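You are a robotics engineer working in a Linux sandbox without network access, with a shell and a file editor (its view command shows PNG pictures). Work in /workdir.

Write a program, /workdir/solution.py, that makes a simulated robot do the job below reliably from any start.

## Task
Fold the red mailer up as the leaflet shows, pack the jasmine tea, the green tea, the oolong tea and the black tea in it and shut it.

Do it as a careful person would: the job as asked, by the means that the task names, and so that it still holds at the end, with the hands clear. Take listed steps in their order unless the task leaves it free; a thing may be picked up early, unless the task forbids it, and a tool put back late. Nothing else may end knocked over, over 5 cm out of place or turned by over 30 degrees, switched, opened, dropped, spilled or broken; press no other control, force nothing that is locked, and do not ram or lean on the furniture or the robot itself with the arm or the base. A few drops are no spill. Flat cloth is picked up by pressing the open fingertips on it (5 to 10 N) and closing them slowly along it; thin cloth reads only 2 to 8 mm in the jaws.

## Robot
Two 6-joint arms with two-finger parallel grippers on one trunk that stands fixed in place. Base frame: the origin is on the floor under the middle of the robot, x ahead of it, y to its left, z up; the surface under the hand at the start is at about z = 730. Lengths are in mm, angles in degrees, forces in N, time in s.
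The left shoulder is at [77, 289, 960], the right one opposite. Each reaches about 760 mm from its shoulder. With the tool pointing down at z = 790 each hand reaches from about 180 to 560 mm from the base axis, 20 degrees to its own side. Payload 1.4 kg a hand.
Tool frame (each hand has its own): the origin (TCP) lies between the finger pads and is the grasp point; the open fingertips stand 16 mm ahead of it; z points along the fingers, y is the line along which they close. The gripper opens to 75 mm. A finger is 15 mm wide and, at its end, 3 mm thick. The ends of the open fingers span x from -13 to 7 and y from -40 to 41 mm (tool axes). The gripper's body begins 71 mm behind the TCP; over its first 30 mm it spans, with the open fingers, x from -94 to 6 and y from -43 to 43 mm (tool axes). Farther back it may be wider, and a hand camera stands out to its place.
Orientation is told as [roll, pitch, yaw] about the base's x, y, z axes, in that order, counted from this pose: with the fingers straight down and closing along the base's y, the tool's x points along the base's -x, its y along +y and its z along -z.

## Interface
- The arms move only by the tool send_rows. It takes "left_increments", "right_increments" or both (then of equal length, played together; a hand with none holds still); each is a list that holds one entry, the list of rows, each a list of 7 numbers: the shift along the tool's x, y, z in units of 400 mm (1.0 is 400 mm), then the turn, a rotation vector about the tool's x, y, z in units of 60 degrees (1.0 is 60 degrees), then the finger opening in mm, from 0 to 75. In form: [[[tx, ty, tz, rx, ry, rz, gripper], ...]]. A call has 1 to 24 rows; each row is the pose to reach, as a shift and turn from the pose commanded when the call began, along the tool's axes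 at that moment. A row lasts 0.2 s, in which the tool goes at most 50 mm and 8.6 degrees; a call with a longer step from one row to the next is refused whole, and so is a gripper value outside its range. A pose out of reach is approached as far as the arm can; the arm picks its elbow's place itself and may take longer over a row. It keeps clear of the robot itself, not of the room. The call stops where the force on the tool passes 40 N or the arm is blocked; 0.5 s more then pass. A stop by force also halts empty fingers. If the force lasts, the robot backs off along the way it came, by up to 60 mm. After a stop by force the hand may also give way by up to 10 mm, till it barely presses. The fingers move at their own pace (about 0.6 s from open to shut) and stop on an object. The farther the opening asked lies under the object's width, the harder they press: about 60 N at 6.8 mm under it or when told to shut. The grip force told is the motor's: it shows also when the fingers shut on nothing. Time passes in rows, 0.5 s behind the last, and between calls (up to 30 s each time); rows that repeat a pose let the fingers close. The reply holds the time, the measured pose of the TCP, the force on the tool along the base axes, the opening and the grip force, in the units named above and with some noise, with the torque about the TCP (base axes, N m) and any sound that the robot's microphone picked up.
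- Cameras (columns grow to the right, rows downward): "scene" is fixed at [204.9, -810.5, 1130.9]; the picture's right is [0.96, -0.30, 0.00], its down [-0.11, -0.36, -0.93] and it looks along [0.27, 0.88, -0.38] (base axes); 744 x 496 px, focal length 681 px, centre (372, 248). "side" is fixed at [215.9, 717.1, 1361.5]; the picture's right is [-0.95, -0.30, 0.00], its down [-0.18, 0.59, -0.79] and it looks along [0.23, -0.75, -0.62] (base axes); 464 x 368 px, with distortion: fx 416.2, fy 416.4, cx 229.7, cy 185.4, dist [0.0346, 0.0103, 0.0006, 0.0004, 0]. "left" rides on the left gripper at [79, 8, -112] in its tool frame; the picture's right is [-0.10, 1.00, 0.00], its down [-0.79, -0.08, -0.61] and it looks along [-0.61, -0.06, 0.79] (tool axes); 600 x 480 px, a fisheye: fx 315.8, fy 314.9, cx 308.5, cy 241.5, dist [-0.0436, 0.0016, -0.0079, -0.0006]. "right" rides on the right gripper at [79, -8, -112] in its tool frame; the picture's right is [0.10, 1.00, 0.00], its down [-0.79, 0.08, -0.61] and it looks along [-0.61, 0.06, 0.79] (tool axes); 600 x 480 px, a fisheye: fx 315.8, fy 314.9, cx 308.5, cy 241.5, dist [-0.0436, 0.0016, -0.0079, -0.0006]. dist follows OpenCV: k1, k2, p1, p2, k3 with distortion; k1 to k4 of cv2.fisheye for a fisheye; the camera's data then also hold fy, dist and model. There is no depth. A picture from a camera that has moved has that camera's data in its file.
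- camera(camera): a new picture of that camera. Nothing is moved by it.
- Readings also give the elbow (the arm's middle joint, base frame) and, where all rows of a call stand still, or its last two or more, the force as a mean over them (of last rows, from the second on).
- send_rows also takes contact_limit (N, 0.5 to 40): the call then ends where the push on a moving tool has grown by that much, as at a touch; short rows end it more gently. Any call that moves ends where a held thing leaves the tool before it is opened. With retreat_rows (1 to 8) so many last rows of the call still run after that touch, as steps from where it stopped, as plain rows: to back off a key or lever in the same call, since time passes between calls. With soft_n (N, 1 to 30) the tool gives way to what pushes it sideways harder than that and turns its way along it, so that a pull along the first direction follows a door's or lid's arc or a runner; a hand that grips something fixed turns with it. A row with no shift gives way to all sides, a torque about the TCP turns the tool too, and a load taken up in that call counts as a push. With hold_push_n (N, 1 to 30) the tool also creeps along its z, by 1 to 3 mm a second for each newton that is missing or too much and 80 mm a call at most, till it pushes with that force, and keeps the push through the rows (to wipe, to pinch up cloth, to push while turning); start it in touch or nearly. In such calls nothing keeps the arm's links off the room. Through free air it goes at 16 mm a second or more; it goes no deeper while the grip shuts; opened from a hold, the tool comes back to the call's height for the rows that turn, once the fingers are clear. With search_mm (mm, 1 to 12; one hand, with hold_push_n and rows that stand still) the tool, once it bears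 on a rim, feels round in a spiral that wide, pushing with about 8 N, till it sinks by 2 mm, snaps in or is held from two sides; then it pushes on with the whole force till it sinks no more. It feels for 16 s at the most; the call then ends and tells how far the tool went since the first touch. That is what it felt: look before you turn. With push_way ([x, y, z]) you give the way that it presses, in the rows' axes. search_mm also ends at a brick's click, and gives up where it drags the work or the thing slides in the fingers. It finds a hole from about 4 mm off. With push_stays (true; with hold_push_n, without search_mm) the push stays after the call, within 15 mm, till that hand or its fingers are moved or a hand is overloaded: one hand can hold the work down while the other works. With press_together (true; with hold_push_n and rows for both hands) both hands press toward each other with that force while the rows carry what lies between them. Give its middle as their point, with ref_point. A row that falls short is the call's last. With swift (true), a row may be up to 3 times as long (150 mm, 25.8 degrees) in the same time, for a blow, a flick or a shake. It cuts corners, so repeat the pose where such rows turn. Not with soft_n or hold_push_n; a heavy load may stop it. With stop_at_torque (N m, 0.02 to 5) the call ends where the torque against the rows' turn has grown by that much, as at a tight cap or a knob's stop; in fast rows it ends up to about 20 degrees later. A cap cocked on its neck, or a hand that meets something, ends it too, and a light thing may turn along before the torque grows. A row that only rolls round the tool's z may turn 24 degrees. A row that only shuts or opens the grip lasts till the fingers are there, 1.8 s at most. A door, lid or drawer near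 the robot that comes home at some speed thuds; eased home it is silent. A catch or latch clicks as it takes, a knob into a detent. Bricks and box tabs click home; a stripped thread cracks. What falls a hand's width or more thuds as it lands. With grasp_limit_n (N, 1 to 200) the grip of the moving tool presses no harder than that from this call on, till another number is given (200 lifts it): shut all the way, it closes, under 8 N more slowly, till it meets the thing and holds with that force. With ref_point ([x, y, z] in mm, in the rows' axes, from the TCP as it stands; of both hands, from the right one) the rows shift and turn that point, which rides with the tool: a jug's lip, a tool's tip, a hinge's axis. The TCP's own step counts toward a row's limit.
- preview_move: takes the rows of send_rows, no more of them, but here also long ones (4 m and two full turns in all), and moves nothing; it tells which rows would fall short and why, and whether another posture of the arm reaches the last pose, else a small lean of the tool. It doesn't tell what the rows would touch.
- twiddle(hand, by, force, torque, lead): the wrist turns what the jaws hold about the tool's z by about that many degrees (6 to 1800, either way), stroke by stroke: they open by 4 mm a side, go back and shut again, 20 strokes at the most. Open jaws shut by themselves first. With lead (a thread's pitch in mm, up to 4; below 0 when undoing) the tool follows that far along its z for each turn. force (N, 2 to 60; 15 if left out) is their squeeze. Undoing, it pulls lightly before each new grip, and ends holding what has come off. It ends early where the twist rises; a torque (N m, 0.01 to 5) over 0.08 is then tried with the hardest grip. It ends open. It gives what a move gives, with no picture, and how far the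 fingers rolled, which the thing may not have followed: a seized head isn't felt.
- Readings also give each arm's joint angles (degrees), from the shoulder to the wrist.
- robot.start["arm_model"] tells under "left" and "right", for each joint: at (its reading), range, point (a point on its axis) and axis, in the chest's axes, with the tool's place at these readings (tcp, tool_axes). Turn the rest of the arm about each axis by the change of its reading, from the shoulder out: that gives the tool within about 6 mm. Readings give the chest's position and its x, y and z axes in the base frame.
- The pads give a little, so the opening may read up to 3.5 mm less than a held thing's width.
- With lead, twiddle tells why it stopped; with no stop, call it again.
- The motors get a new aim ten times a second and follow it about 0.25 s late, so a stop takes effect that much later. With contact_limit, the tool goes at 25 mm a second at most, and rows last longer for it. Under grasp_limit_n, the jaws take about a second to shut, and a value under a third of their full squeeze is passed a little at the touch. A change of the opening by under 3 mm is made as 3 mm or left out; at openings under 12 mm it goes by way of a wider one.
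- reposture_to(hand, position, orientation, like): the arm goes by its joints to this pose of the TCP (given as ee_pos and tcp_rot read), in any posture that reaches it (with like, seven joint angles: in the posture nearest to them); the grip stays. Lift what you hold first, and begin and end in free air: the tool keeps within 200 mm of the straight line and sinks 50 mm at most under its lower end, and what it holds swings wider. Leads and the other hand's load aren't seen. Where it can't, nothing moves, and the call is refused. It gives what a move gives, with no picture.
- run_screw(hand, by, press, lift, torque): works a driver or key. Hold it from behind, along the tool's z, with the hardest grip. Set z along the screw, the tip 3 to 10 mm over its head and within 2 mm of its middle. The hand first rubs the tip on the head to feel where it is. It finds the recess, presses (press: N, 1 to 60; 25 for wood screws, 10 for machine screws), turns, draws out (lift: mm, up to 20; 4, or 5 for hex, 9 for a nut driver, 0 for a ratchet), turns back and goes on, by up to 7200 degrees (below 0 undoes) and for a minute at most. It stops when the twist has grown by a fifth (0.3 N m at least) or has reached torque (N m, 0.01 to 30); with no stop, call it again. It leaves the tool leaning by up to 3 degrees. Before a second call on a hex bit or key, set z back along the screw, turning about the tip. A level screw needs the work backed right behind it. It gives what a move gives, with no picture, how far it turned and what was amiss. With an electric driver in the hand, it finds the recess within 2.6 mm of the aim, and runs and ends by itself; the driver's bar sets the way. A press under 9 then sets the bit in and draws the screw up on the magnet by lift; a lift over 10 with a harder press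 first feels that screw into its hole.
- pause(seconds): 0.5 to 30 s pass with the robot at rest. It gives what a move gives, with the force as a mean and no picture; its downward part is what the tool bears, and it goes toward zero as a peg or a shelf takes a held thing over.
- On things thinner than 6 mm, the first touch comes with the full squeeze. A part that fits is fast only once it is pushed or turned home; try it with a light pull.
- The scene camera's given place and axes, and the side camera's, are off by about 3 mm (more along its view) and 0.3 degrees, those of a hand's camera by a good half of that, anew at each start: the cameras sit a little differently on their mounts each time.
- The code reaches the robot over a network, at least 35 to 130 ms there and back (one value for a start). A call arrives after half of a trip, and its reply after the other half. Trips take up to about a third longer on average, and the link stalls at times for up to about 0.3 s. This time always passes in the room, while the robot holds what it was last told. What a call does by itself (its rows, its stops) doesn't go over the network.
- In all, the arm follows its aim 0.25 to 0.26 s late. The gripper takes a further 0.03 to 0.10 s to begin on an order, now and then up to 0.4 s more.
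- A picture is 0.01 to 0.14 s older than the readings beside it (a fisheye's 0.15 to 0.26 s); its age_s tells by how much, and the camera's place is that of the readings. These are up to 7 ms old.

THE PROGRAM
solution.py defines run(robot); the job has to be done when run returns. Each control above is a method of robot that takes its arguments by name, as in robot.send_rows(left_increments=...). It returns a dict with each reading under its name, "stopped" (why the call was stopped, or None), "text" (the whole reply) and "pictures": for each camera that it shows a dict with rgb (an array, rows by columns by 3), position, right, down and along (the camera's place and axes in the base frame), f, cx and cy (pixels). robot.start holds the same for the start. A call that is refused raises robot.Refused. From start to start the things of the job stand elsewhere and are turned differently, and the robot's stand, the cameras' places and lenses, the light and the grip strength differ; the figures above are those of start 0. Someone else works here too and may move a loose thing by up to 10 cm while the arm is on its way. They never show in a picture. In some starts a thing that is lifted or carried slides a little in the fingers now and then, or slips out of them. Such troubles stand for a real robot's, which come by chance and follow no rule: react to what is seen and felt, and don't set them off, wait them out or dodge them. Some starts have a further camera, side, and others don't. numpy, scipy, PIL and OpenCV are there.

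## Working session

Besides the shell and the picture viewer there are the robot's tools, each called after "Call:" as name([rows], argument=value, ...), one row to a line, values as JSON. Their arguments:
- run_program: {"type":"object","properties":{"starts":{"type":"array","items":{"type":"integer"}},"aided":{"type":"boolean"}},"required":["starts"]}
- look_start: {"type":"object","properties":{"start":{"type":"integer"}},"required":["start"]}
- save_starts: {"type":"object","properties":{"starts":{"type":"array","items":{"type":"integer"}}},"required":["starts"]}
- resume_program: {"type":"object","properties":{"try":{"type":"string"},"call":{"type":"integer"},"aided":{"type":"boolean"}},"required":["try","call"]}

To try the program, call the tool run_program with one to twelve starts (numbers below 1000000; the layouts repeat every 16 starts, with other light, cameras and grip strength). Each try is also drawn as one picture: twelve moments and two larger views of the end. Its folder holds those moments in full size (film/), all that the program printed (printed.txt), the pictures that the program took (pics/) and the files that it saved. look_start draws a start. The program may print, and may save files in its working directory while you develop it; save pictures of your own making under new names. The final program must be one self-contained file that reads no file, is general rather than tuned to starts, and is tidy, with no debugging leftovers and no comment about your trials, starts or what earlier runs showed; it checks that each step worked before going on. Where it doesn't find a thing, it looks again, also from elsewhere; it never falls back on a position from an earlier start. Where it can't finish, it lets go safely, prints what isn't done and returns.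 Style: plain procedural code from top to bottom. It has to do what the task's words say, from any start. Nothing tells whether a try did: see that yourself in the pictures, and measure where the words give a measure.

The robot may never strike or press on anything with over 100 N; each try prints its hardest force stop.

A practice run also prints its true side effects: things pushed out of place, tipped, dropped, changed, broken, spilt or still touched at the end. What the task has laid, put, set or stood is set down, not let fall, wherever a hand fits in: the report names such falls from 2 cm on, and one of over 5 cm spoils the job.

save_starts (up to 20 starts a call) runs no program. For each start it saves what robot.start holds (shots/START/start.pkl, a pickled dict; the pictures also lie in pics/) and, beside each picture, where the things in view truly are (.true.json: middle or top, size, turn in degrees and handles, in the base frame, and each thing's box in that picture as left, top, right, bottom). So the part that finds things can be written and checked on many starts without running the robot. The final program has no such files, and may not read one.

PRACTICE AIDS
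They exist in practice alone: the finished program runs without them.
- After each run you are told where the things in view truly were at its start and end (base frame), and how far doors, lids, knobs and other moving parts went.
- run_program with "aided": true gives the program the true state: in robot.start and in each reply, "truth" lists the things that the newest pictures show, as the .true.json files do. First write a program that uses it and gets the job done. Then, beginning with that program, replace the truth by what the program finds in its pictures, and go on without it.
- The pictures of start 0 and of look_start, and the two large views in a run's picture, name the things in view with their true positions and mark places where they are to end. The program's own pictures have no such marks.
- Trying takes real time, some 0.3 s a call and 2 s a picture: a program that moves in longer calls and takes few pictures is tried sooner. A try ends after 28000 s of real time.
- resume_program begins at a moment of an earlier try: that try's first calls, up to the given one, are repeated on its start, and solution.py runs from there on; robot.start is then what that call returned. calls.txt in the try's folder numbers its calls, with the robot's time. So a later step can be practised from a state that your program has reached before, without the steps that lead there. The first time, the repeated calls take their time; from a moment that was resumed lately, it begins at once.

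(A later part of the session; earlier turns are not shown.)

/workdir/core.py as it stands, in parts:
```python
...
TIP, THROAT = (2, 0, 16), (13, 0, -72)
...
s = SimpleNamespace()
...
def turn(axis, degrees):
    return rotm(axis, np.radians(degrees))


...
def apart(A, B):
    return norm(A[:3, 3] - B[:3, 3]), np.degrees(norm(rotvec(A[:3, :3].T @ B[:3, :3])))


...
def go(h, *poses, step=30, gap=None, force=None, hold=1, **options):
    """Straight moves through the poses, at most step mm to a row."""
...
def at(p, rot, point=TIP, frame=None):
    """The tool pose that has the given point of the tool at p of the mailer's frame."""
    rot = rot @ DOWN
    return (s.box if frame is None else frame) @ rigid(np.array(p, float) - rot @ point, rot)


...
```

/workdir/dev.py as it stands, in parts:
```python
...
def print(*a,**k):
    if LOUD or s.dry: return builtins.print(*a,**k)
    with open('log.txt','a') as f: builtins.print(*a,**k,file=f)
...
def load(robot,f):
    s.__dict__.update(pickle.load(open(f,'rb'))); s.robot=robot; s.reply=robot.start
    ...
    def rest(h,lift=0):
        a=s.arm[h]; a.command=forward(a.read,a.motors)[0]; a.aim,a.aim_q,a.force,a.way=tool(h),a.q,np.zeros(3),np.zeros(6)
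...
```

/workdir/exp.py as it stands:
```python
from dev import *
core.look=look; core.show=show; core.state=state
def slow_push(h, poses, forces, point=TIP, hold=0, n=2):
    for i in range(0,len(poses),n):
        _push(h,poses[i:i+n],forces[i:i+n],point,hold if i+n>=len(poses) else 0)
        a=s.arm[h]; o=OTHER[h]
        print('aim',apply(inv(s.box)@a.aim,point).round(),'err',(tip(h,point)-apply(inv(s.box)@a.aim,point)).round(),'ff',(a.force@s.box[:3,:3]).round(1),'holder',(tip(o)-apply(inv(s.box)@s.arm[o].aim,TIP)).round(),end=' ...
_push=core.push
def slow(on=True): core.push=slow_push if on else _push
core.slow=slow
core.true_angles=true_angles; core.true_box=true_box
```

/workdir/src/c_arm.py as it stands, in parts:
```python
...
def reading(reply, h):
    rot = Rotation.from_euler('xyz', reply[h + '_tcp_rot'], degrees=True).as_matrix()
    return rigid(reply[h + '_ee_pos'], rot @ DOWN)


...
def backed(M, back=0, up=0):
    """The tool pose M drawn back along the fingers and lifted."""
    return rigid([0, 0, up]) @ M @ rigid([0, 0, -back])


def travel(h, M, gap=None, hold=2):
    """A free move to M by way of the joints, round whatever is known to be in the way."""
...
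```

```bash
cd /workdir/runs; for k in 0 1 3 7 12 14; do echo "=== $k"; grep -n -B4 -A3 -m1 "blocked" 113_start$k/log.txt | cut -c1-260; done
```

```text
=== 0
129-bore l [-40.2  85.5  52.3] g 23.8 0.8 F [-6.7, 0.2, 30.7]  T 410 25 -16  ri=58 rfe=89 lfe=90 lo=89 lt=86 li=82 rbe=60 lbe=90
130-  ! 461 stopped in row 4 (left hand): the held thing left the tool; the commanded pose is now the measured one
131-flat l [-43.6  86.1  62.4] g 7.0 58.7 F [1.7, -0.2, 0.8]  T 409 24 -15  ri=58 rfe=89 lfe=90 lo=90 lt=70 li=110 rbe=61 lbe=90
132-  off 464 left [ 0.6  7.1  3.  10.4 -2.   0.7] [-2.9, 1.8, 6.2] []
133:  ! 464 stopped in row 5 (left hand): the arm was blocked; the commanded pose is now the measured one
134-TROUBLE the move ended early: stopped in row 5 (left hand): the arm was blocked; the commanded pose is now the measured one [('left_wall', 1714), ('latch', 1671), ('go', 505), ('follow', 495), ('play', 485), ('send', 35), ('send', 437)] T 409 24 -15  ri=58
135-  sv 484 off [ 2. -2.] -0.5 moved 3 0 q 0.87 4s front 91/91 back 66/69 lid 3/-0 tuck -0/0 lfe 87/89 lbe 51/86? lo 49/50 li 74/69 lw 11/10 rfe 85/89 rbe 60/62 ro 2/1 ri 54/58 rw 1/0
136-TROUBLE the left hand cannot take that pose [('left_wall', 1709), ('hold', 1435), ('take', 1162), ('approach', 1009), ('travel', 517), ('within_limits', 277)] T 408 24 -14  ri=58 rfe=89 lfe=89 lo=50 lt=44 li=69 rbe=62 lw=10
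=== 1
116-bore l [-42.   84.5  51.4] g 24.8 1.9 F [-7.9, 1.2, 31.5]  T 414 21 -18  rbe=58 ri=60 rfe=90 lfe=90 lt=88 li=79 lo=89 lbe=90
117-  ! 404 stopped in row 3 (left hand): the held thing left the tool; the commanded pose is now the measured one
118-flat l [-43.4  85.4  62.5] g 7.1 56.8 F [0.6, 1.1, 0.3]  T 412 20 -16  rbe=60 ri=60 rfe=90 lfe=90 lt=70 li=110 lo=90 lbe=90
119-  off 409 left [ 0.5  7.   3.   9.9 -1.9  1. ] [-3.2, 1.3, 7.3] []
120:  ! 409 stopped in row 5 (left hand): the arm was blocked; the commanded pose is now the measured one
121-TROUBLE the move ended early: stopped in row 5 (left hand): the arm was blocked; the commanded pose is now the measured one [('left_wall', 1714), ('latch', 1671), ('go', 505), ('follow', 495), ('play', 485), ('send', 35), ('send', 437)] T 412 20 -16  rbe=6
122-  sv 429 off [-6. -2.] 0.1 moved 6 1 q 0.92 3s front 92/91 back 69/70 lid 1/-0 tuck 1/0 lfe 103/90 lbe 93/86? lo 48/50 li 25/68 lw 12/11 rfe 89/90 rbe 62/62 ro 1/1 ri 59/60 rw 1/0
123-  sv 434 off [-8. -1.] 0.0 moved 2 0 q 0.83 1s lfe 103/90 li 29/68
=== 3
106-(76.5, 36) l [39.  76.5 42.4] g 31.0 1.2 F [-2.9, 3.8, 4.2]  T 418 25 -16  lo=90 ri=58 lt=8 lfe=90 li=125 rfe=90 lbe=90 rbe=59
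107-(84.5, 31) l [40.3 80.3 40.7] g 23.0 30.4 F [-4.3, 4.2, 5.8]  T 419 25 -17  lo=90 ri=58 lt=20 lfe=90 li=124 rfe=90 lbe=90 rbe=59
108-  off 385 left [-0.1  5.2  3.2 14.7 -1.3  0.2] [2.4, -1.1, 14.0] []
109-  off 386 left [-1.2  3.4  4.2 15.4 -5.   2.8] [0.0, 1.4, 4.8] ['hold_push_n', 'push_way']
110:  ! 386 stopped in row 24 (left hand): the arm was blocked; the commanded pose is now the measured one
111-bore l [-36.1  80.6  62. ] g 24.3 2.4 F [0.0, 1.4, 4.8]  T 422 24 -18  lo=89 ri=58 lt=54 lfe=89 li=107 rfe=90 lbe=90 rbe=58
112-  ! 388 stopped in row 3 (left hand): the held thing left the tool; the commanded pose is now the measured one
113-  ! 392 stopped in row 4 (left hand): the held thing left the tool; the commanded pose is now the measured one
=== 7
120-  off 418 left [-1.5  2.   4.  15.5 -4.6  1.9] [-7.4, -1.0, 28.8] ['hold_push_n', 'push_way']
121-bore l [-41.5  78.6  52.6] g 23.9 0.1 F [-7.4, -1.0, 28.8]  T 413 21 -19  li=82 lt=86 lo=89 lbe=90 lfe=90 rbe=60 ri=59 rfe=91
122-flat l [-44.2  84.7  61.6] g 7.2 37.8 F [0.6, 0.1, 0.5]  T 412 20 -18  li=110 lt=70 lo=90 lbe=90 lfe=90 rbe=60 ri=59 rfe=91
123-  off 423 left [ 0.3  6.7  2.7 10.9 -1.6  1. ] [-2.2, 2.0, 6.5] []
124:  ! 423 stopped in row 5 (left hand): the arm was blocked; the commanded pose is now the measured one
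125-TROUBLE the move ended early: stopped in row 5 (left hand): the arm was blocked; the commanded pose is now the measured one [('left_wall', 1714), ('latch', 1671), ('go', 505), ('follow', 495), ('play', 485), ('send', 35), ('send', 437)] T 412 20 -18  li=11
126-  sv 443 off [-1.  0.] 0.3 moved 4 2 q 0.92 4s front 92/91 back 65/68 lid -4/-8 tuck 2/0 lfe 103/88 lbe 89/87 lo 49/50 li 26/71 lw 22/22 rfe 89/91 rbe 61/61 ro 1/1 ri 57/59 rw 2/0
127-  sv 447 off [-4. -0.] 0.2 moved 3 0 q 0.84 1s lfe 103/88 li 29/71
=== 12
120-(76.5, 36) l [38.6 76.1 41.3] g 31.8 0.9 F [-3.6, 3.0, 3.7]  T 423 24 -16  rfe=90 ri=61 rbe=61 lfe=89 lo=87 lt=8 li=126 lbe=89
121-(84.5, 31) l [39.9 76.9 40.1] g 26.2 35.2 F [-6.1, 4.7, 6.9]  T 424 24 -17  rfe=90 ri=61 rbe=61 lfe=90 lo=89 lt=-5 li=142 lbe=90
122-  off 438 left [-0.5  5.2  3.3 14.4 -2.3  1.1] [1.5, -1.0, 18.8] []
123-  off 439 left [-1.4  3.5  4.2 16.  -4.9  2.6] [-3.7, 1.4, 6.7] ['hold_push_n', 'push_way']
124:  ! 439 stopped in row 24 (left hand): the arm was blocked; the commanded pose is now the measured one
125-bore l [-37.3  79.   59.1] g 24.1 0.1 F [-3.7, 1.4, 6.7]  T 426 23 -18  rfe=90 ri=61 rbe=60 lfe=90 lo=89 lt=83 li=86 lbe=90
126-  ! 443 stopped in row 4 (left hand): the held thing left the tool; the commanded pose is now the measured one
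127-flat l [-43.9  84.8  63. ] g 7.0 50.3 F [1.4, -0.9, 0.1]  T 424 22 -16  rfe=90 ri=61 rbe=62 lfe=90 lo=90 lt=69 li=111 lbe=90
=== 14
117-  ! 409 stopped in row 3 (left hand): the held thing left the tool; the commanded pose is now the measured one
118-flat l [-43.3  86.4  61.9] g 7.1 55.3 F [0.2, 0.7, 0.0]  T 414 29 -14  rbe=60 ri=58 lfe=90 lo=90 rfe=89 li=110 lt=70 lbe=90
119-  ! 414 stopped in row 5 (left hand): the held thing left the tool; the commanded pose is now the measured one
120-  off 416 right [ 0.   2.2  1.1  5.6 -0.6 -0.3] [-0.8, -0.4, 0.7] []
121:  ! 416 stopped in row 3 (left hand): the arm was blocked; the commanded pose is now the measured one
122-TROUBLE the move ended early: stopped in row 3 (left hand): the arm was blocked; the commanded pose is now the measured one [('left_wall', 1714), ('latch', 1671), ('go', 505), ('follow', 495), ('play', 485), ('send', 35), ('send', 437)] T 414 29 -14  rbe=6
123-  sv 436 off [-4. -2.] 0.2 moved 2 1 q 0.92 4s front 91/91 back 67/70 lid 5/0 tuck -1/0 lfe 94/90 lbe 99/86 lo 48/49 li 25/68 lw 12/11 rfe 85/89 rbe 60/62 ro 3/1 ri 53/58 rw 2/1
124-  sv 440 off [-7. -3.] 0.1 moved 3 0 q 0.85 1s lbe 99/86 li 30/68
```

```bash
cd /workdir/runs; grep -h "  off" 113_start*/log.txt | cut -c1-150 | awk '{print}' | head -90
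```

```text
  off 456 left [-0.   5.7  3.3 15.  -3.2  1.7] [2.5, -2.1, 17.2] []
  off 457 left [-1.   2.5  3.8 16.7 -6.6  2.5] [-6.7, 0.2, 30.7] ['hold_push_n', 'push_way']
  off 464 left [ 0.6  7.1  3.  10.4 -2.   0.7] [-2.9, 1.8, 6.2] []
  off 89 left [  0.5   5.5   1.1  -1.5 -12.    3.8] [-0.8, 4.2, 21.2] []
  off 401 left [ 0.   5.8  3.3 13.7 -2.9  1.7] [1.6, -0.3, 19.2] []
  off 402 left [-0.8  2.5  3.8 15.9 -4.6  3.3] [-7.9, 1.2, 31.5] ['hold_push_n', 'push_way']
  off 409 left [ 0.5  7.   3.   9.9 -1.9  1. ] [-3.2, 1.3, 7.3] []
  off 90 left [  0.6   6.9   1.9   0.3 -12.2   4. ] [-0.3, 3.5, 22.1] []
  off 403 left [ 0.1  5.6  3.1 14.4 -2.7  1.7] [1.2, -1.4, 18.4] []
  off 404 left [-0.8  2.3  3.3 17.3 -4.3  3. ] [-7.6, 0.7, 31.5] ['hold_push_n', 'push_way']
  off 477 left [-39.2 -33.   -2.7  27.  -37.  -49.7] [0.5, 1.2, -0.7] []
  off 482 right [-0.1  6.   3.3 13.7 -3.1  1.2] [-1.4, -2.5, 22.2] []
  off 483 right [-1.   2.8  3.8 15.6 -6.3  1.3] [-8.6, 0.0, 31.8] ['hold_push_n', 'push_way']
  off 623 right [  3.5   6.7   9.5 -25.7   1.1  11.1] [-4.5, 4.0, -0.3] []
  off 695 left [ 14.8  27.1 -47.   22.4   1.8 -63.9] [-5.1, 3.7, -2.1] []
  off 82 right [-0.8  6.1  4.  13.2  6.4 -2.1] [0.5, 2.3, 19.7] []
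  off 89 right [-0.8  6.3  4.  13.9  6.6 -2.1] [1.2, 2.4, 20.0] []
  off 438 left [-0.5  5.2  3.3 14.4 -2.3  1.1] [1.5, -1.0, 18.8] []
  off 439 left [-1.4  3.5  4.2 16.  -4.9  2.6] [-3.7, 1.4, 6.7] ['hold_push_n', 'push_way']
  off 446 left [ 0.2  7.   2.8 10.7 -1.9  0.5] [-2.5, 1.7, 7.4] []
  off 523 left [ -0.7   4.9   1.9  -4.7 -14.5   4.9] [-0.8, -2.3, 18.4] []
  off 447 left [-0.4  5.1  3.3 14.2 -2.1  1.1] [0.6, -1.3, 16.7] []
  off 448 left [-1.2  3.1  3.9 16.9 -5.3  1.8] [-2.1, 1.7, 7.5] ['hold_push_n', 'push_way']
  off 454 left [ 0.4  5.1  2.6 12.9 -1.8  0.3] [-3.6, 2.0, 9.8] ['hold_push_n', 'push_way']
  off 525 right [ 0.   5.3  3.6 13.1 -3.2  1.5] [-0.3, -0.8, 17.5] []
  off 526 right [-0.8  3.2  4.5 14.  -6.2  2.1] [-5.1, -0.8, 26.9] ['hold_push_n', 'push_way']
  off 75 left [  0.4   6.6   1.9  -0.6 -12.8   3.7] [-0.7, 5.1, 23.0] []
  off 406 left [-0.2  4.6  3.3 12.9 -2.2  1. ] [3.8, -1.8, 13.7] []
  off 407 left [-0.9  2.1  3.6 15.6 -4.5  2.6] [-7.1, 0.5, 28.6] ['hold_push_n', 'push_way']
  off 416 right [ 0.   2.2  1.1  5.6 -0.6 -0.3] [-0.8, -0.4, 0.7] []
  off 446 left [ -1.2   6.    1.9  -7.5 -13.8   5.1] [-2.8, 0.1, 22.9] []
  off 477 left [ -0.7   5.1   1.4  -6.  -15.6   5. ] [-2.9, -2.3, 18.5] []
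  off 509 left [  1.    4.4   0.8  -4.1 -15.8   6.4] [2.4, 7.5, 15.8] []
  off 102 left [  0.6   7.3   1.9  -1.5 -12.2   3.7] [-1.2, 4.5, 20.8] []
  off 423 left [-0.1  5.   3.3 14.1 -2.9  1.2] [2.4, -1.2, 18.9] []
  off 424 left [-0.8  2.1  3.3 17.  -4.7  2.8] [-6.9, 0.5, 31.4] ['hold_push_n', 'push_way']
  off 432 left [ 0.1  4.   2.5 12.1 -2.3  0.1] [-7.0, 5.1, 31.7] ['hold_push_n', 'push_way']
  off 505 right [-0.4  5.5  3.  12.5 -3.7  0.8] [0.5, 2.0, 21.9] []
  off 506 right [-1.2  3.4  3.2 16.3 -6.3  2. ] [-2.7, -1.8, 7.7] ['hold_push_n', 'push_way']
  off 513 right [ 0.2  5.   2.6 12.3 -2.1  0.3] [-3.5, -1.3, 10.2] ['hold_push_n', 'push_way']
  off 385 left [-0.1  5.2  3.2 14.7 -1.3  0.2] [2.4, -1.1, 14.0] []
  off 386 left [-1.2  3.4  4.2 15.4 -5.   2.8] [0.0, 1.4, 4.8] ['hold_push_n', 'push_way']
  off 396 left [ 0.4  3.8  2.5 13.9 -1.3  0.6] [-11.0, 4.6, 31.2] ['hold_push_n', 'push_way']
  off 400 left [-0.4  4.8  3.3 12.5 -2.   0.7] [3.0, -2.5, 16.2] []
  off 401 left [-2.   3.2  4.5 13.8 -6.7  4.6] [-2.8, 0.9, 7.4] ['hold_push_n', 'push_way']
  off 410 left [ 0.3  6.9  2.8 10.5 -1.9  0.3] [-2.8, 1.7, 6.5] []
  off 512 left [-0.4  5.2  3.2 14.4 -2.7  1.2] [1.0, -0.9, 18.0] []
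  off 513 left [-1.1  2.8  3.9 16.5 -5.4  1.5] [-0.5, 0.8, 5.3] ['hold_push_n', 'push_way']
  off 519 left [ 0.2  3.8  2.7 12.4 -1.4 -0.1] [-7.3, 4.8, 30.9] ['hold_push_n', 'push_way']
  off 590 right [ 0.   6.1  3.2 13.7 -3.5  1.5] [-1.0, 0.2, 21.6] []
  off 591 right [-1.   3.   3.9 15.3 -6.5  2.2] [-9.0, 0.0, 32.3] ['hold_push_n', 'push_way']
  off 602 right [-1.1  3.5  3.  15.2 -5.3  2.5] [-7.9, -0.5, 30.6] ['hold_push_n', 'push_way']
  off 608 right [ 0.6  5.6  2.8 11.1 -1.6  0.6] [-1.9, -0.7, 6.7] ['hold_push_n', 'push_way']
  off 745 right [  3.6   6.2  10.2 -26.5   1.2  11.6] [-4.3, 3.8, -0.3] []
  off 770 left [ -3.9   5.4   9.6 -14.5  -2.1  -3.8] [-5.7, 7.4, -5.1] []
  off 817 left [ 14.9  27.9 -48.3  22.1   1.5 -61.7] [-3.9, 3.8, -1.4] []
  off 417 left [-0.5  5.3  3.4 14.1 -1.8  1.1] [-0.3, -0.6, 18.5] []
  off 418 left [-1.5  2.   4.  15.5 -4.6  1.9] [-7.4, -1.0, 28.8] ['hold_push_n', 'push_way']
  off 423 left [ 0.3  6.7  2.7 10.9 -1.6  1. ] [-2.2, 2.0, 6.5] []
  off 454 left [  0.5   4.1   1.5  -1.3 -13.8   4. ] [0.4, 5.1, 15.5] []
  off 486 left [  0.6   4.7   1.1  -4.6 -15.    6.4] [0.3, 5.9, 17.5] []
  off 518 left [  0.2   4.1   0.7  -2.6 -13.7   5.1] [1.4, 6.0, 14.4] []
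  off 82 left [  0.    6.    2.1   2.9 -12.8   2.5] [-2.2, 0.0, 24.5] []
  off 89 left [  0.1   6.5   1.9   2.4 -13.3   2.4] [-2.9, 1.9, 25.2] []
  off 173 left [ 0.7  8.3  4.   9.8 -0.5 -0.8] [-0.7, 0.5, 2.2] ['grasp_limit_n']
  off 213 left [ 0.3  7.1  3.1 12.  -1.8 -0.8] [0.8, 0.6, 0.5] ['grasp_limit_n']
  off 260 left [ 0.4  7.5  3.2 11.1 -0.4 -1. ] [-0.2, 0.4, 1.4] ['grasp_limit_n']
  off 300 left [ 0.3  7.3  3.5 11.4 -0.9 -1. ] [0.1, -0.2, 0.7] ['grasp_limit_n']
```

```bash
cd /workdir/runs; ls 113_start0 | head -80 | tr '\n' ' '; echo; sed -n 455,466p 113_start0/calls.txt | cut -c1-300; grep "##" 113_start0/log.txt; cat ../src/a_math.py | head -40
```

```text
c172.pkl c2.pkl c224.pkl c322.pkl c36.pkl c361.pkl c418.pkl c85.pkl calls.txt film film.png log.txt pics printed.txt solution.py sv036.pkl sv089.pkl sv111.pkl sv115.pkl sv129.pkl sv133.pkl sv152.pkl sv156.pkl sv172.pkl sv178.pkl sv200.pkl sv204.pkl sv224.pkl sv231.pkl sv260.pkl sv273.pkl sv283.pkl sv303.pkl sv307.pkl sv322.pkl sv328.pkl sv345.pkl sv361.pkl sv368.pkl sv381.pkl sv394.pkl sv411.pkl sv422.pkl sv426.pkl sv441.pkl sv484.pkl sv498.pkl sv502.pkl 
455 656.7 s send_rows
456 658.1 s send_rows
457 663.5 s send_rows
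458 664.4 s reposture_to
459 665.5 s send_rows
460 666.5 s send_rows
461 668.5 s send_rows
462 669.4 s send_rows
463 670.2 s send_rows
464 672.3 s send_rows
465 673.0 s reposture_to
466 673.8 s reposture_to
## find_and_calibrate call 2 t 1.5 real 1
## make_room call 36 t 54.3 real 67
## curl_sides call 85 t 138.5 real 161
## raise_back call 172 t 252.3 real 360
## raise_front call 224 t 326.9 real 496
## left_ears call 322 t 471.0 real 698
## right_ears call 361 t 525.5 real 787
## left_wall call 418 t 607.0 real 917
import re
from contextlib import suppress
from itertools import product
from types import SimpleNamespace

import cv2
import numpy as np
from scipy.optimize import least_squares
from scipy.spatial.transform import Rotation

L, R = 'left', 'right'
HANDS = (L, R)
SIDE = {L: 1, R: -1}
OTHER = {L: R, R: L}
X, Y, Z = np.eye(3)
DOWN = np.diag([-1., 1, -1])
TIP, THROAT = (2, 0, 16), (13, 0, -72)
inv, norm = np.linalg.inv, np.linalg.norm
s = SimpleNamespace()


class Trouble(Exception):
    """A move could not be made as planned."""


# ---------------------------------------------------------------- poses

def rotm(axis, angle):
    K = np.array([[0, -axis[2], axis[1]], [axis[2], 0, -axis[0]], [-axis[1], axis[0], 0]])
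    return np.eye(3) + np.sin(angle) * K + (1 - np.cos(angle)) * K @ K


def turn(axis, degrees):
    return rotm(axis, np.radians(degrees))


def rotvec(M):
    v = np.array([M[2, 1] - M[1, 2], M[0, 2] - M[2, 0], M[1, 0] - M[0, 1]]) / 2
    n = norm(v)
    return v if n < 1e-9 else v / n * np.arctan2(n, (np.trace(M[:3, :3]) - 1) / 2)
```

```bash
cd /workdir; cat > solution.py <<'EOF'
import sys; sys.path.insert(0,'/workdir')
from exp import *
import dev
dev.LOUD=True
def run(robot):
    load(robot,'/workdir/runs/113_start0/c36.pkl')
    h=L
    for x,y,pitch,holds in ((330,330,20,(2,)),(520,330,35,(2,0,8))):
      for hold in holds:
        M=at([x,y,s.table],turn(Y,-pitch),frame=np.eye(4))
        travel(h,backed(M,up=30),0)
        go(h,M,step=8)
        for f in range(10,40,3):
            try:
                go(h,M,force=[-Z*f],lever=TIP,hold=hold)
                print(x,hold,f,'err %.0f %.1f'%apart(s.arm[h].command,reading(s.reply,h)),np.degrees(s.told[h]-s.arm[h].motors),s.reply[h+'_wrist_force'])
            except Trouble as e:
                print(x,hold,f,e); break
        rest(h); go(h,backed(M,up=30))
EOF
```

```text
(no output)
```

Call:
resume_program(try="113_start0", call=36)

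```text
start 0: the program ran to its end; ended at 120 s after 45 calls; force stops 1, the hardest at 45 N; side effects: none; picture: runs/114_start0/film.png
truly, at the start (base frame, mm): red mailer middle [413.0, -2.0, 731.0], turned -88.0 degrees; jasmine tea middle [325.0, 313.0, 740.0], turned -120.0 degrees; red mailer inside top [417.0, -2.0, 732.0], turned -88.0 degrees; green tea middle [300.0, -216.0, 740.0], turned 145.0 degrees; oolong tea middle [523.0, 220.0, 740.0], turned 164.0 degrees; black tea middle [454.0, -304.0, 740.0], turned 18.0 degrees; red mailer right inner wall middle [420.0, -187.0, 731.0], turned to 0.0 degrees (shut 90.0, open 0.0); red mailer right front ear middle [333.0, -119.0, 731.0], turned to -0.0 degrees (shut 90.0, open 0.0); red mailer right wall top middle [419.0, -155.0, 731.0], turned to 0.0 degrees (shut 90.0, open 0.0); red mailer right outer wall middle [418.0, -123.0, 731.0], turned to -0.0 degrees (shut 90.0, open 0.0); red mailer left front ear middle [325.0, 109.0, 731.0], turned to -0.0 degrees (shut 90.0, open 0.0); red mailer left outer wall middle [408.0, 119.0, 731.0], turned to -0.0 degrees (shut 90.0, open 0.0); red mailer front wall middle [328.0, -5.0, 731.0], turned to 0.0 degrees (shut 90.0, open 0.0); red mailer left wall top middle [407.0, 151.0, 731.0], turned to 0.0 degrees (shut 90.0, open 0.0); red mailer left inner wall middle [406.0, 183.0, 731.0], turned to 0.0 degrees (shut 90.0, open 0.0); red mailer right back ear middle [501.0, -113.0, 731.0], turned to 0.0 degrees (shut 90.0, open 0.0)
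truly, at the end (base frame, mm): red mailer middle [413.0, -2.0, 731.0], turned -88.0 degrees; jasmine tea middle [327.0, 314.0, 740.0], turned -120.0 degrees; red mailer inside top [417.0, -2.0, 732.0], turned -88.0 degrees; green tea middle [300.0, -216.0, 740.0], turned 145.0 degrees; oolong tea middle [523.0, 220.0, 740.0], turned 164.0 degrees; black tea middle [454.0, -304.0, 740.0], turned 18.0 degrees; red mailer left inner wall middle [406.0, 183.0, 731.0], turned to 0.0 degrees (shut 90.0, open 0.0); red mailer left wall top middle [407.0, 151.0, 731.0], turned to 0.0 degrees (shut 90.0, open 0.0); red mailer left back ear middle [493.0, 115.0, 731.0], turned to 0.0 degrees (shut 90.0, open 0.0); red mailer left lid wing middle [580.0, 108.0, 731.0], turned to 0.0 degrees (shut 90.0, open 0.0); red mailer left outer wall middle [408.0, 119.0, 731.0], turned to -0.0 degrees (shut 90.0, open 0.0); red mailer left front ear middle [325.0, 109.0, 731.0], turned to -0.0 degrees (shut 90.0, open 0.0); red mailer right inner wall middle [420.0, -187.0, 731.0], turned to 0.0 degrees (shut 90.0, open 0.0); red mailer right front ear middle [333.0, -119.0, 731.0], turned to -0.0 degrees (shut 90.0, open 0.0); red mailer right wall top middle [419.0, -155.0, 731.0], turned to 0.0 degrees (shut 90.0, open 0.0); red mailer right outer wall middle [418.0, -123.0, 731.0], turned to -0.0 degrees (shut 90.0, open 0.0)
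truly, parts that move: red mailer right inner wall turns from 90 (shut) to 0 (open) degrees: 0 at the start, 0 to 0 on the way, 0 at the end; red mailer right front ear turns from 90 (shut) to 0 (open) degrees: -0 at the start, -0 to -0 on the way, -0 at the end; red mailer right wall top turns from 90 (shut) to 0 (open) degrees: 0 at the start, 0 to 0 on the way, 0 at the end; red mailer right outer wall turns from 90 (shut) to 0 (open) degrees: -0 at the start, -0 to -0 on the way, -0 at the end; red mailer left front ear turns from 90 (shut) to 0 (open) degrees: -0 at the start, -0 to -0 on the way, -0 at the end; red mailer left outer wall turns from 90 (shut) to 0 (open) degrees: -0 at the start, -0 to -0 on the way, -0 at the end; red mailer front wall turns from 90 (shut) to 0 (open) degrees: 0 at the start, 0 to 0 on the way, 0 at the end; red mailer left wall top turns from 90 (shut) to 0 (open) degrees: 0 at the start, 0 to 0 on the way, 0 at the end
outside); the commanded pose is now the measured one
520 2 37 the move ended early: stopped in row 3 (left hand): the arm was blocked (hand on something outside); the commanded pose is now the measured one
520 0 10 err 74 11.4 [0.  5.2 2.3 3.8 0.2 0.1] [-3.1, -0.4, 18.3]
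520 0 13 err 88 14.3 [0.1 5.6 2.7 6.  0.3 0.1] [-4.9, -0.8, 20.4]
520 0 16 err 103 17.2 [0.1 6.2 3.1 7.9 0.4 0.1] [-1.8, 0.3, 20.5]
520 0 19 err 118 20.3 [0.  7.  3.4 9.9 0.3 0. ] [-2.5, -0.3, 22.8]
520 0 22 err 132 23.0 [ 0.1  7.5  3.9 11.6  0.4  0.1] [-4.0, -0.4, 24.1]
  off 62 left [ 0.   8.1  4.3 13.6  0.4  0.1] [-3.3, -0.6, 25.4] []
520 0 25 err 146 26.0 [ 0.   8.1  4.3 13.6  0.4  0.1] [-3.3, -0.6, 25.4]
  off 63 left [ 0.1  9.   4.9 15.3  0.5  0.1] [-2.4, -0.6, 27.5] []
520 0 28 err 163 29.2 [ 0.1  9.   4.9 15.3  0.5  0.1] [-2.4, -0.6, 27.5]
  off 64 left [ 0.1 10.   5.4 17.2  0.5  0. ] [-2.6, -1.3, 31.8] []
520 0 31 err 179 32.5 [ 0.1 10.   5.4 17.2  0.5  0. ] [-2.6, -1.3, 31.8]
  off 65 left [ 0.2 10.9  5.9 19.   0.5  0. ] [-1.6, -0.3, 33.2] []
520 0 34 err 196 35.9 [ 0.2 10.9  5.9 19.   0.5  0. ] [-1.6, -0.3, 33.2]
  off 66 left [ 0.2 11.8  6.6 20.7  0.6  0. ] [-1.6, -1.0, 35.6] []
520 0 37 err 212 39.1 [ 0.2 11.8  6.6 20.7  0.6  0. ] [-1.6, -1.0, 35.6]
520 8 10 err 63 9.7 [-0.   5.4  0.9  3.4  0.2  0. ] [-8.3, -0.4, 18.7]
520 8 13 err 81 13.2 [0.  5.7 1.9 5.6 0.3 0. ] [-6.2, -0.8, 19.7]
520 8 16 err 98 16.5 [0.  6.3 2.6 7.5 0.4 0. ] [-3.6, 0.7, 21.8]
520 8 19 err 116 19.7 [0.2 7.  3.4 9.2 0.4 0.1] [-5.5, -0.1, 23.9]
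520 8 22 err 128 22.4 [ 0.1  7.5  3.7 11.2  0.5  0. ] [-3.6, -0.5, 25.4]
  off 75 left [ 0.1  8.2  4.2 13.   0.4  0.1] [-4.2, -0.6, 26.7] []
520 8 25 err 144 25.5 [ 0.1  8.2  4.2 13.   0.4  0.1] [-4.2, -0.6, 26.7]
  off 76 left [ 0.   9.1  4.9 14.7  0.5  0.1] [-2.2, 0.8, 29.9] []
520 8 28 err 161 28.8 [ 0.   9.1  4.9 14.7  0.5  0.1] [-2.2, 0.8, 29.9]
  off 77 left [ 0.1 10.   5.5 16.6  0.6  0.1] [-4.2, -0.9, 31.8] []
520 8 31 err 178 32.1 [ 0.1 10.   5.5 16.6  0.6  0.1] [-4.2, -0.9, 31.8]
  off 78 left [ 0.1 11.   5.9 18.5  0.5  0. ] [-1.5, -1.2, 36.0] []
520 8 34 err 194 35.4 [ 0.1 11.   5.9 18.5  0.5  0. ] [-1.5, -1.2, 36.0]
  off 79 left [ 0.1 12.6  7.  21.1  1.   0. ] [1.9, 0.0, 1.8] []
  ! 79 stopped in row 9 (left hand): the arm was blocked (hand on something outside); the commanded pose is now the measured one
520 8 37 the move ended early: stopped in row 9 (left hand): the arm was blocked (hand on something outside); the commanded pose is now the measured one
```

```bash
cd /workdir/runs; head -32 114_start0/printed.txt | cut -c1-200; grep -h "blocked" 113_start*/log.txt | grep -v TROUBLE | sed 's/[0-9]* stopped//' | sort | uniq -c
```

```text
  ! 39 stopped in row 3 (left hand): the force on the tool passed its limit at 45 N (the readings are from after the stop); the commanded pose is now the measured one
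330 2 10 the move ended early: stopped in row 3 (left hand): the force on the tool passed its limit at 45 N (the readings are from after the stop); the commanded pose is now the measured one
520 2 10 err 73 11.3 [0.6 5.2 2.  4.  0.1 0.1] [-3.4, 1.3, 18.7]
520 2 13 err 88 14.3 [0.4 5.6 2.5 6.2 0.1 0.1] [-3.8, 0.5, 18.6]
520 2 16 err 103 17.3 [0.2 6.2 2.9 8.2 0.1 0. ] [-2.3, 0.1, 21.3]
520 2 19 err 117 20.2 [ 0.1  7.   3.3 10.   0.1  0. ] [-2.1, 0.8, 21.6]
520 2 22 err 131 23.1 [ 0.1  7.5  3.8 11.9  0.1 -0. ] [-4.0, 0.4, 23.9]
  off 49 left [ 0.1  8.1  4.3 13.6  0.2  0. ] [-3.8, -0.6, 25.7] []
520 2 25 err 146 26.0 [ 0.1  8.1  4.3 13.6  0.2  0. ] [-3.8, -0.6, 25.7]
  off 50 left [ 0.1  9.   4.8 15.5  0.3  0. ] [-0.7, 0.5, 28.5] []
520 2 28 err 163 29.3 [ 0.1  9.   4.8 15.5  0.3  0. ] [-0.7, 0.5, 28.5]
  off 51 left [ 0.1  9.9  5.4 17.3  0.4  0.1] [-3.3, 0.0, 31.1] []
520 2 31 err 180 32.6 [ 0.1  9.9  5.4 17.3  0.4  0.1] [-3.3, 0.0, 31.1]
  off 52 left [ 0.1 10.9  5.9 19.   0.3  0. ] [-2.3, -0.1, 33.1] []
520 2 34 err 196 35.9 [ 0.1 10.9  5.9 19.   0.3  0. ] [-2.3, -0.1, 33.1]
  off 53 left [ 0.1 12.6  6.9 22.   0.7  0. ] [0.1, 0.2, 2.1] []
  ! 53 stopped in row 3 (left hand): the arm was blocked (hand on something outside); the commanded pose is now the measured one
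520 2 37 the move ended early: stopped in row 3 (left hand): the arm was blocked (hand on something outside); the commanded pose is now the measured one
520 0 10 err 74 11.4 [0.  5.2 2.3 3.8 0.2 0.1] [-3.1, -0.4, 18.3]
520 0 13 err 88 14.3 [0.1 5.6 2.7 6.  0.3 0.1] [-4.9, -0.8, 20.4]
520 0 16 err 103 17.2 [0.1 6.2 3.1 7.9 0.4 0.1] [-1.8, 0.3, 20.5]
520 0 19 err 118 20.3 [0.  7.  3.4 9.9 0.3 0. ] [-2.5, -0.3, 22.8]
520 0 22 err 132 23.0 [ 0.1  7.5  3.9 11.6  0.4  0.1] [-4.0, -0.4, 24.1]
  off 62 left [ 0.   8.1  4.3 13.6  0.4  0.1] [-3.3, -0.6, 25.4] []
520 0 25 err 146 26.0 [ 0.   8.1  4.3 13.6  0.4  0.1] [-3.3, -0.6, 25.4]
  off 63 left [ 0.1  9.   4.9 15.3  0.5  0.1] [-2.4, -0.6, 27.5] []
520 0 28 err 163 29.2 [ 0.1  9.   4.9 15.3  0.5  0.1] [-2.4, -0.6, 27.5]
  off 64 left [ 0.1 10.   5.4 17.2  0.5  0. ] [-2.6, -1.3, 31.8] []
520 0 31 err 179 32.5 [ 0.1 10.   5.4 17.2  0.5  0. ] [-2.6, -1.3, 31.8]
  off 65 left [ 0.2 10.9  5.9 19.   0.5  0. ] [-1.6, -0.3, 33.2] []
520 0 34 err 196 35.9 [ 0.2 10.9  5.9 19.   0.5  0. ] [-1.6, -0.3, 33.2]
  off 66 left [ 0.2 11.8  6.6 20.7  0.6  0. ] [-1.6, -1.0, 35.6] []
      1   !  in row 10 (left hand): the arm was blocked; the commanded pose is now the measured one
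      2   !  in row 10 (right hand): the arm was blocked; the commanded pose is now the measured one
      4   !  in row 24 (left hand): the arm was blocked; the commanded pose is now the measured one
      1   !  in row 24 (right hand): the arm was blocked (hand on something outside); the commanded pose is now the measured one
      1   !  in row 3 (left hand): the arm was blocked; the commanded pose is now the measured one
      5   !  in row 5 (left hand): the arm was blocked; the commanded pose is now the measured one
      4   !  in row 6 (left hand): the arm was blocked; the commanded pose is now the measured one
```

```bash
cd /workdir/runs; cut -c1-230 113_start11/log.txt | head -40; echo ======; sed -n '/## pack jasmine/,$p' 113_start13/log.txt | cut -c1-230 | head -50
```

```text
## find_and_calibrate call 2 t 1.5 real 1
blank 0.80 T 363 -151 23  
calibrated 14 1.7 [ 355.5 -148.8  729.6] 22.7 T 363 -151 23  
  sv 36 off [-6.  5.] -0.3 moved 0 0 q 0.96 0s 
## make_room call 36 t 55.1 real 64
jasmine tea [436.  70.] 156 0.87 T 363 -151 23  
green tea [ 367. -420.] 159 0.81 T 363 -151 23  
oolong tea [425. 244.] 142 0.88 T 363 -151 23  
black tea [719.  85.] 48 0.60 T 363 -151 23  
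plan jasmine tea 14 ('left',) T 363 -151 23  
close jasmine tea [437.  71.] 156 0.68 1 T 363 -151 23  
tea l [159.1 173.4   3.2] g 45.5 7.7 F [5.9, -1.6, -0.3]  T 363 -151 23  
above l [185.  444.   48.7] g 45.5 7.6 F [5.3, -0.1, -2.4]  T 363 -151 23  
down l [191.  442.2   3.5] g 45.5 7.7 F [0.6, 0.9, 2.6]  T 363 -151 23  
close jasmine tea [363.  332.1] 96 0.80 3 T 363 -151 23  
plan oolong tea 14 ('left',) T 363 -151 23  
close oolong tea [426. 244.] 141 0.80 1 T 363 -151 23  
tea l [216.3 334.8   4.3] g 45.2 9.5 F [3.2, -1.6, 0.1]  T 363 -151 23  
above l [292.7 432.   50.6] g 45.2 9.4 F [-4.1, -0.8, 0.0]  T 363 -151 23  
down l [298.1 430.8   3.6] g 45.2 9.9 F [-0.2, 0.3, 3.8]  T 363 -151 23  
close oolong tea [467.  363.1] 99 0.81 2 T 363 -151 23  
## curl_sides call 70 t 113.8 real 128
lift right right 14 T 363 -151 23  
  sv 75 off [-7.  4.] -0.2 moved 1 0 q 0.98 1s 
top r [  -6.5 -150.1   -2.1] g 56.4 10.0 F [0.3, 0.3, 21.7]  T 364 -153 23  ri=51
top r [  -4.4 -154.4   -0.8] g 47.8 10.9 F [-0.6, -1.5, 20.9]  T 365 -154 23  ri=73
  sv 94 off [-6.  4.] 0.3 moved 1 2 q 0.97 1s ri 31/30
take right right 58 1.0 1.0 T 363 -151 24  ri=30
  sv 98 off [-6.  4.] 0.3 moved 1 0 q 0.95 0s 
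took r [   0.2 -172.9   21.2] g 1.8 34.5 F [-1.2, 0.9, -1.8]  T 363 -150 24  rt=3 ri=44
swung r [  -2.8 -152.5   27.9] g 1.8 35.1 F [4.7, -1.6, -1.6]  T 354 -144 25  rt=9 ri=68
swung r [  -0.9 -161.9   27.6] g 1.8 34.5 F [-5.3, -2.8, 1.9]  T 367 36 6  rt=9 ri=70
swung r [  -0.4 -132.4   23.5] g 1.8 35.0 F [-3.2, -6.3, 2.1]  T 369 43 6  ro=3 rt=10 ri=122
swung r [  -0.5 -167.2   27.9] g 1.8 34.4 F [3.3, 2.0, -1.6]  T 369 30 6 1 ri=80
swung r [   0.8 -173.5   22.7] g 1.8 34.5 F [1.0, 0.9, 4.4]  T 370 34 6  ri=59
  sv 111 off [-8.  2.] -0.1 moved 5 0 q 0.94 1s 
lift left left 14 T 370 34 6  ri=59
  sv 115 off [-8.  2.] -0.1 moved 1 0 q 0.98 0s 
  ! 118 left hand out of reach, approached as far as the arm can: row 2 (row 2: the arm would meet the robot's body; short by 16.0 mm and 3.0 degrees)
TROUBLE the move ended early: out of reach [('curl_sides', 1896), ('curl_side', 1505), ('wrench', 1045), ('go', 505), ('follow', 495), ('play', 485), ('send', 35), ('send', 437)] T 370 35 6  ri=58
======
## pack jasmine tea call 538 t 776.9 real 1272
  sv 542 off [ 3. -2.] 0.3 moved 3 0 q 0.90 0s 
took r [ -0.2 -89.   34.9] g 7.3 44.8 F [-0.9, -0.5, 0.6]  T 399 -29 14  ri=97 rt=84 ro=90 rfe=90 front=91 rbe=90 rw=1 back=91 li=99
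swung r [  0.2 -89.7  35.1] g 7.3 45.3 F [-3.4, -3.6, 2.8]  T 401 -2 0  ri=97 rt=84 ro=90 rfe=90 front=91 rbe=90 lt=80 rw=1 back=91 li=99
  sv 556 off [2. 2.] 0.0 moved 6 1 q 0.87 1s lid 1/-0
plan jasmine tea 14 ('left',) T 403 -8 -1  ri=97 rt=82 ro=90 rfe=90 front=91 rbe=90 rw=1 back=91
plan jasmine tea 14 ('left',) T 403 -8 -1  ri=97 rt=82 ro=90 rfe=90 front=91 rbe=90 rw=1 back=91
close jasmine tea [631.3 243.7] 75 0.80 4 T 403 -8 -1  ri=97 rt=82 ro=90 rfe=90 lo=90 lt=80 rw=1 back=91 li=99 lw=9
tea l [220.5 254.9   4.1] g 45.0 12.4 F [-4.9, 1.7, 0.8]  T 403 -8 -1  ri=97 rt=82 ro=90 rfe=90 lo=90 lt=80 rw=1 back=91 li=99 lw=9
  sv 569 off [3. 2.] -0.1 moved 1 0 q 0.87 0s 
above l [-13.8  34.1  88.5] g 45.0 11.7 F [0.3, 0.3, 1.8]  T 403 -8 -1  ri=97 rt=82 lfe=90 front=91 lo=90 lt=80 back=91 li=99 lw=9
down l [ 1.5 32.5  7.2] g 45.0 11.8 F [-0.1, 0.4, 4.5]  T 403 -8 -1  ri=97 ro=90 rfe=90 lfe=90 front=91 rbe=90 lo=90 lt=80 back=91 li=99
close jasmine tea [410.3  24.9] 33 0.08 3 T 402 -7 -1  ri=97 rt=82 lfe=90 front=91 lo=90 lt=80 back=91 li=99 lw=9
TROUBLE the jasmine tea is not where it was [('pack', 1767), ('move_tea', 1358), ('see_tea', 1320)] T 402 -7 -1  ri=97 rt=82 lfe=90 front=91 lo=90 lt=80 back=91 li=99 lw=9
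  sv 592 off [2. 1.] -0.0 moved 1 0 q 0.90 2s lid 1/-0 tuck 1/1 lw 10/9 rw 1/1
inside jasmine tea [ 6.4 33.1  2. ] 0.23 T 402 -7 -1  ri=97 rt=82 front=91 lt=80 rw=1 back=90 li=99 lw=9
jasmine tea [ 539. -419.] 99 0.33 T 402 -7 -1  ri=97 rt=82 ro=90 rfe=90 rbe=90 lo=90 lt=80 rw=1 li=99 lw=9
green tea [ 520. -365.] 107 0.74 T 402 -7 -1  ri=97 rt=82 ro=90 rfe=90 rbe=90 lo=90 lt=80 rw=1 li=99 lw=9
oolong tea [550. 321.] 51 0.74 T 402 -7 -1  ri=97 rt=82 ro=90 rfe=90 rbe=90 lo=90 lt=80 rw=1 li=99 lw=9
black tea [ 417. -277.] 91 0.74 T 402 -7 -1  ri=97 rt=82 ro=90 rfe=90 rbe=90 lo=90 lt=80 rw=1 li=99 lw=9
plan jasmine tea 6 ('right',) T 402 -7 -1  ri=97 rt=82 ro=90 rfe=90 lo=90 lt=80 rw=1 li=99 lw=9
plan jasmine tea 6 ('right',) T 402 -7 -1  ri=97 rt=82 ro=90 rfe=90 lo=90 lt=80 rw=1 li=99 lw=9
close jasmine tea [ 624. -473.] 96 0.33 101 T 402 -7 -1  rt=82 ro=90 front=91 rbe=90 lo=90 lt=80 rw=1 lw=9
plan jasmine tea 12 ('right',) T 402 -7 -1  rt=82 ro=90 front=91 rbe=90 lo=90 lt=80 rw=1 lw=9
close jasmine tea [ 707. -383.] 126 0.36 122 T 402 -7 -1  rt=82 front=91 rbe=90 lo=90 lt=80 rw=1 back=90 lw=9
plan jasmine tea -5 ('right',) T 402 -7 -1  rt=82 front=91 rbe=90 lo=90 lt=80 rw=1 back=90 lw=9
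close jasmine tea [ 734. -284.] 123 0.36 103 T 402 -7 -1  ro=90 front=91 rbe=90 lo=90 lt=80 rw=1 back=90 lw=9
plan jasmine tea -99 () T 402 -7 -1  ro=90 front=91 rbe=90 lo=90 lt=80 rw=1 back=90 lw=9
TROUBLE the jasmine tea is out of reach [('pack', 1766), ('move_tea', 1330)] T 402 -7 -1  ro=90 front=91 rbe=90 lo=90 lt=80 rw=1 back=90 lw=9
  sv 626 off [3. 1.] -0.1 moved 0 0 q 0.91 2s lid -0/-1 tuck 2/1 lw 11/9 rw 1/1
plan jasmine tea -99 () T 402 -7 -1  ri=97 rt=82 ro=90 rfe=90 lo=90 lt=80 rw=1 li=99 lw=9
plan jasmine tea -99 () T 402 -7 -1  ri=97 rt=82 ro=90 rfe=90 lo=90 lt=80 rw=1 li=99 lw=9
TROUBLE the jasmine tea is out of reach [('pack', 1766), ('move_tea', 1330)] T 402 -7 -1  ri=97 rt=82 ro=90 rfe=90 lo=90 lt=80 rw=1 li=99 lw=9
  sv 641 off [3. 1.] -0.1 moved 0 0 q 0.91 2s lid -1/-1 tuck 2/1 lw 10/9 rw 1/1
plan jasmine tea -99 () T 402 -7 -1  ri=97 rt=82 ro=90 rfe=90 lo=90 lt=80 rw=1 li=99 lw=9
plan jasmine tea -99 () T 402 -7 -1  ri=97 rt=82 ro=90 rfe=90 lo=90 lt=80 rw=1 li=99 lw=9
END T 402 -7 -1  ri=97 rt=82 ro=90 rfe=90 lo=90 lt=80 rw=1 li=99 lw=9
real 1417 clock 930.1 calls 647
```

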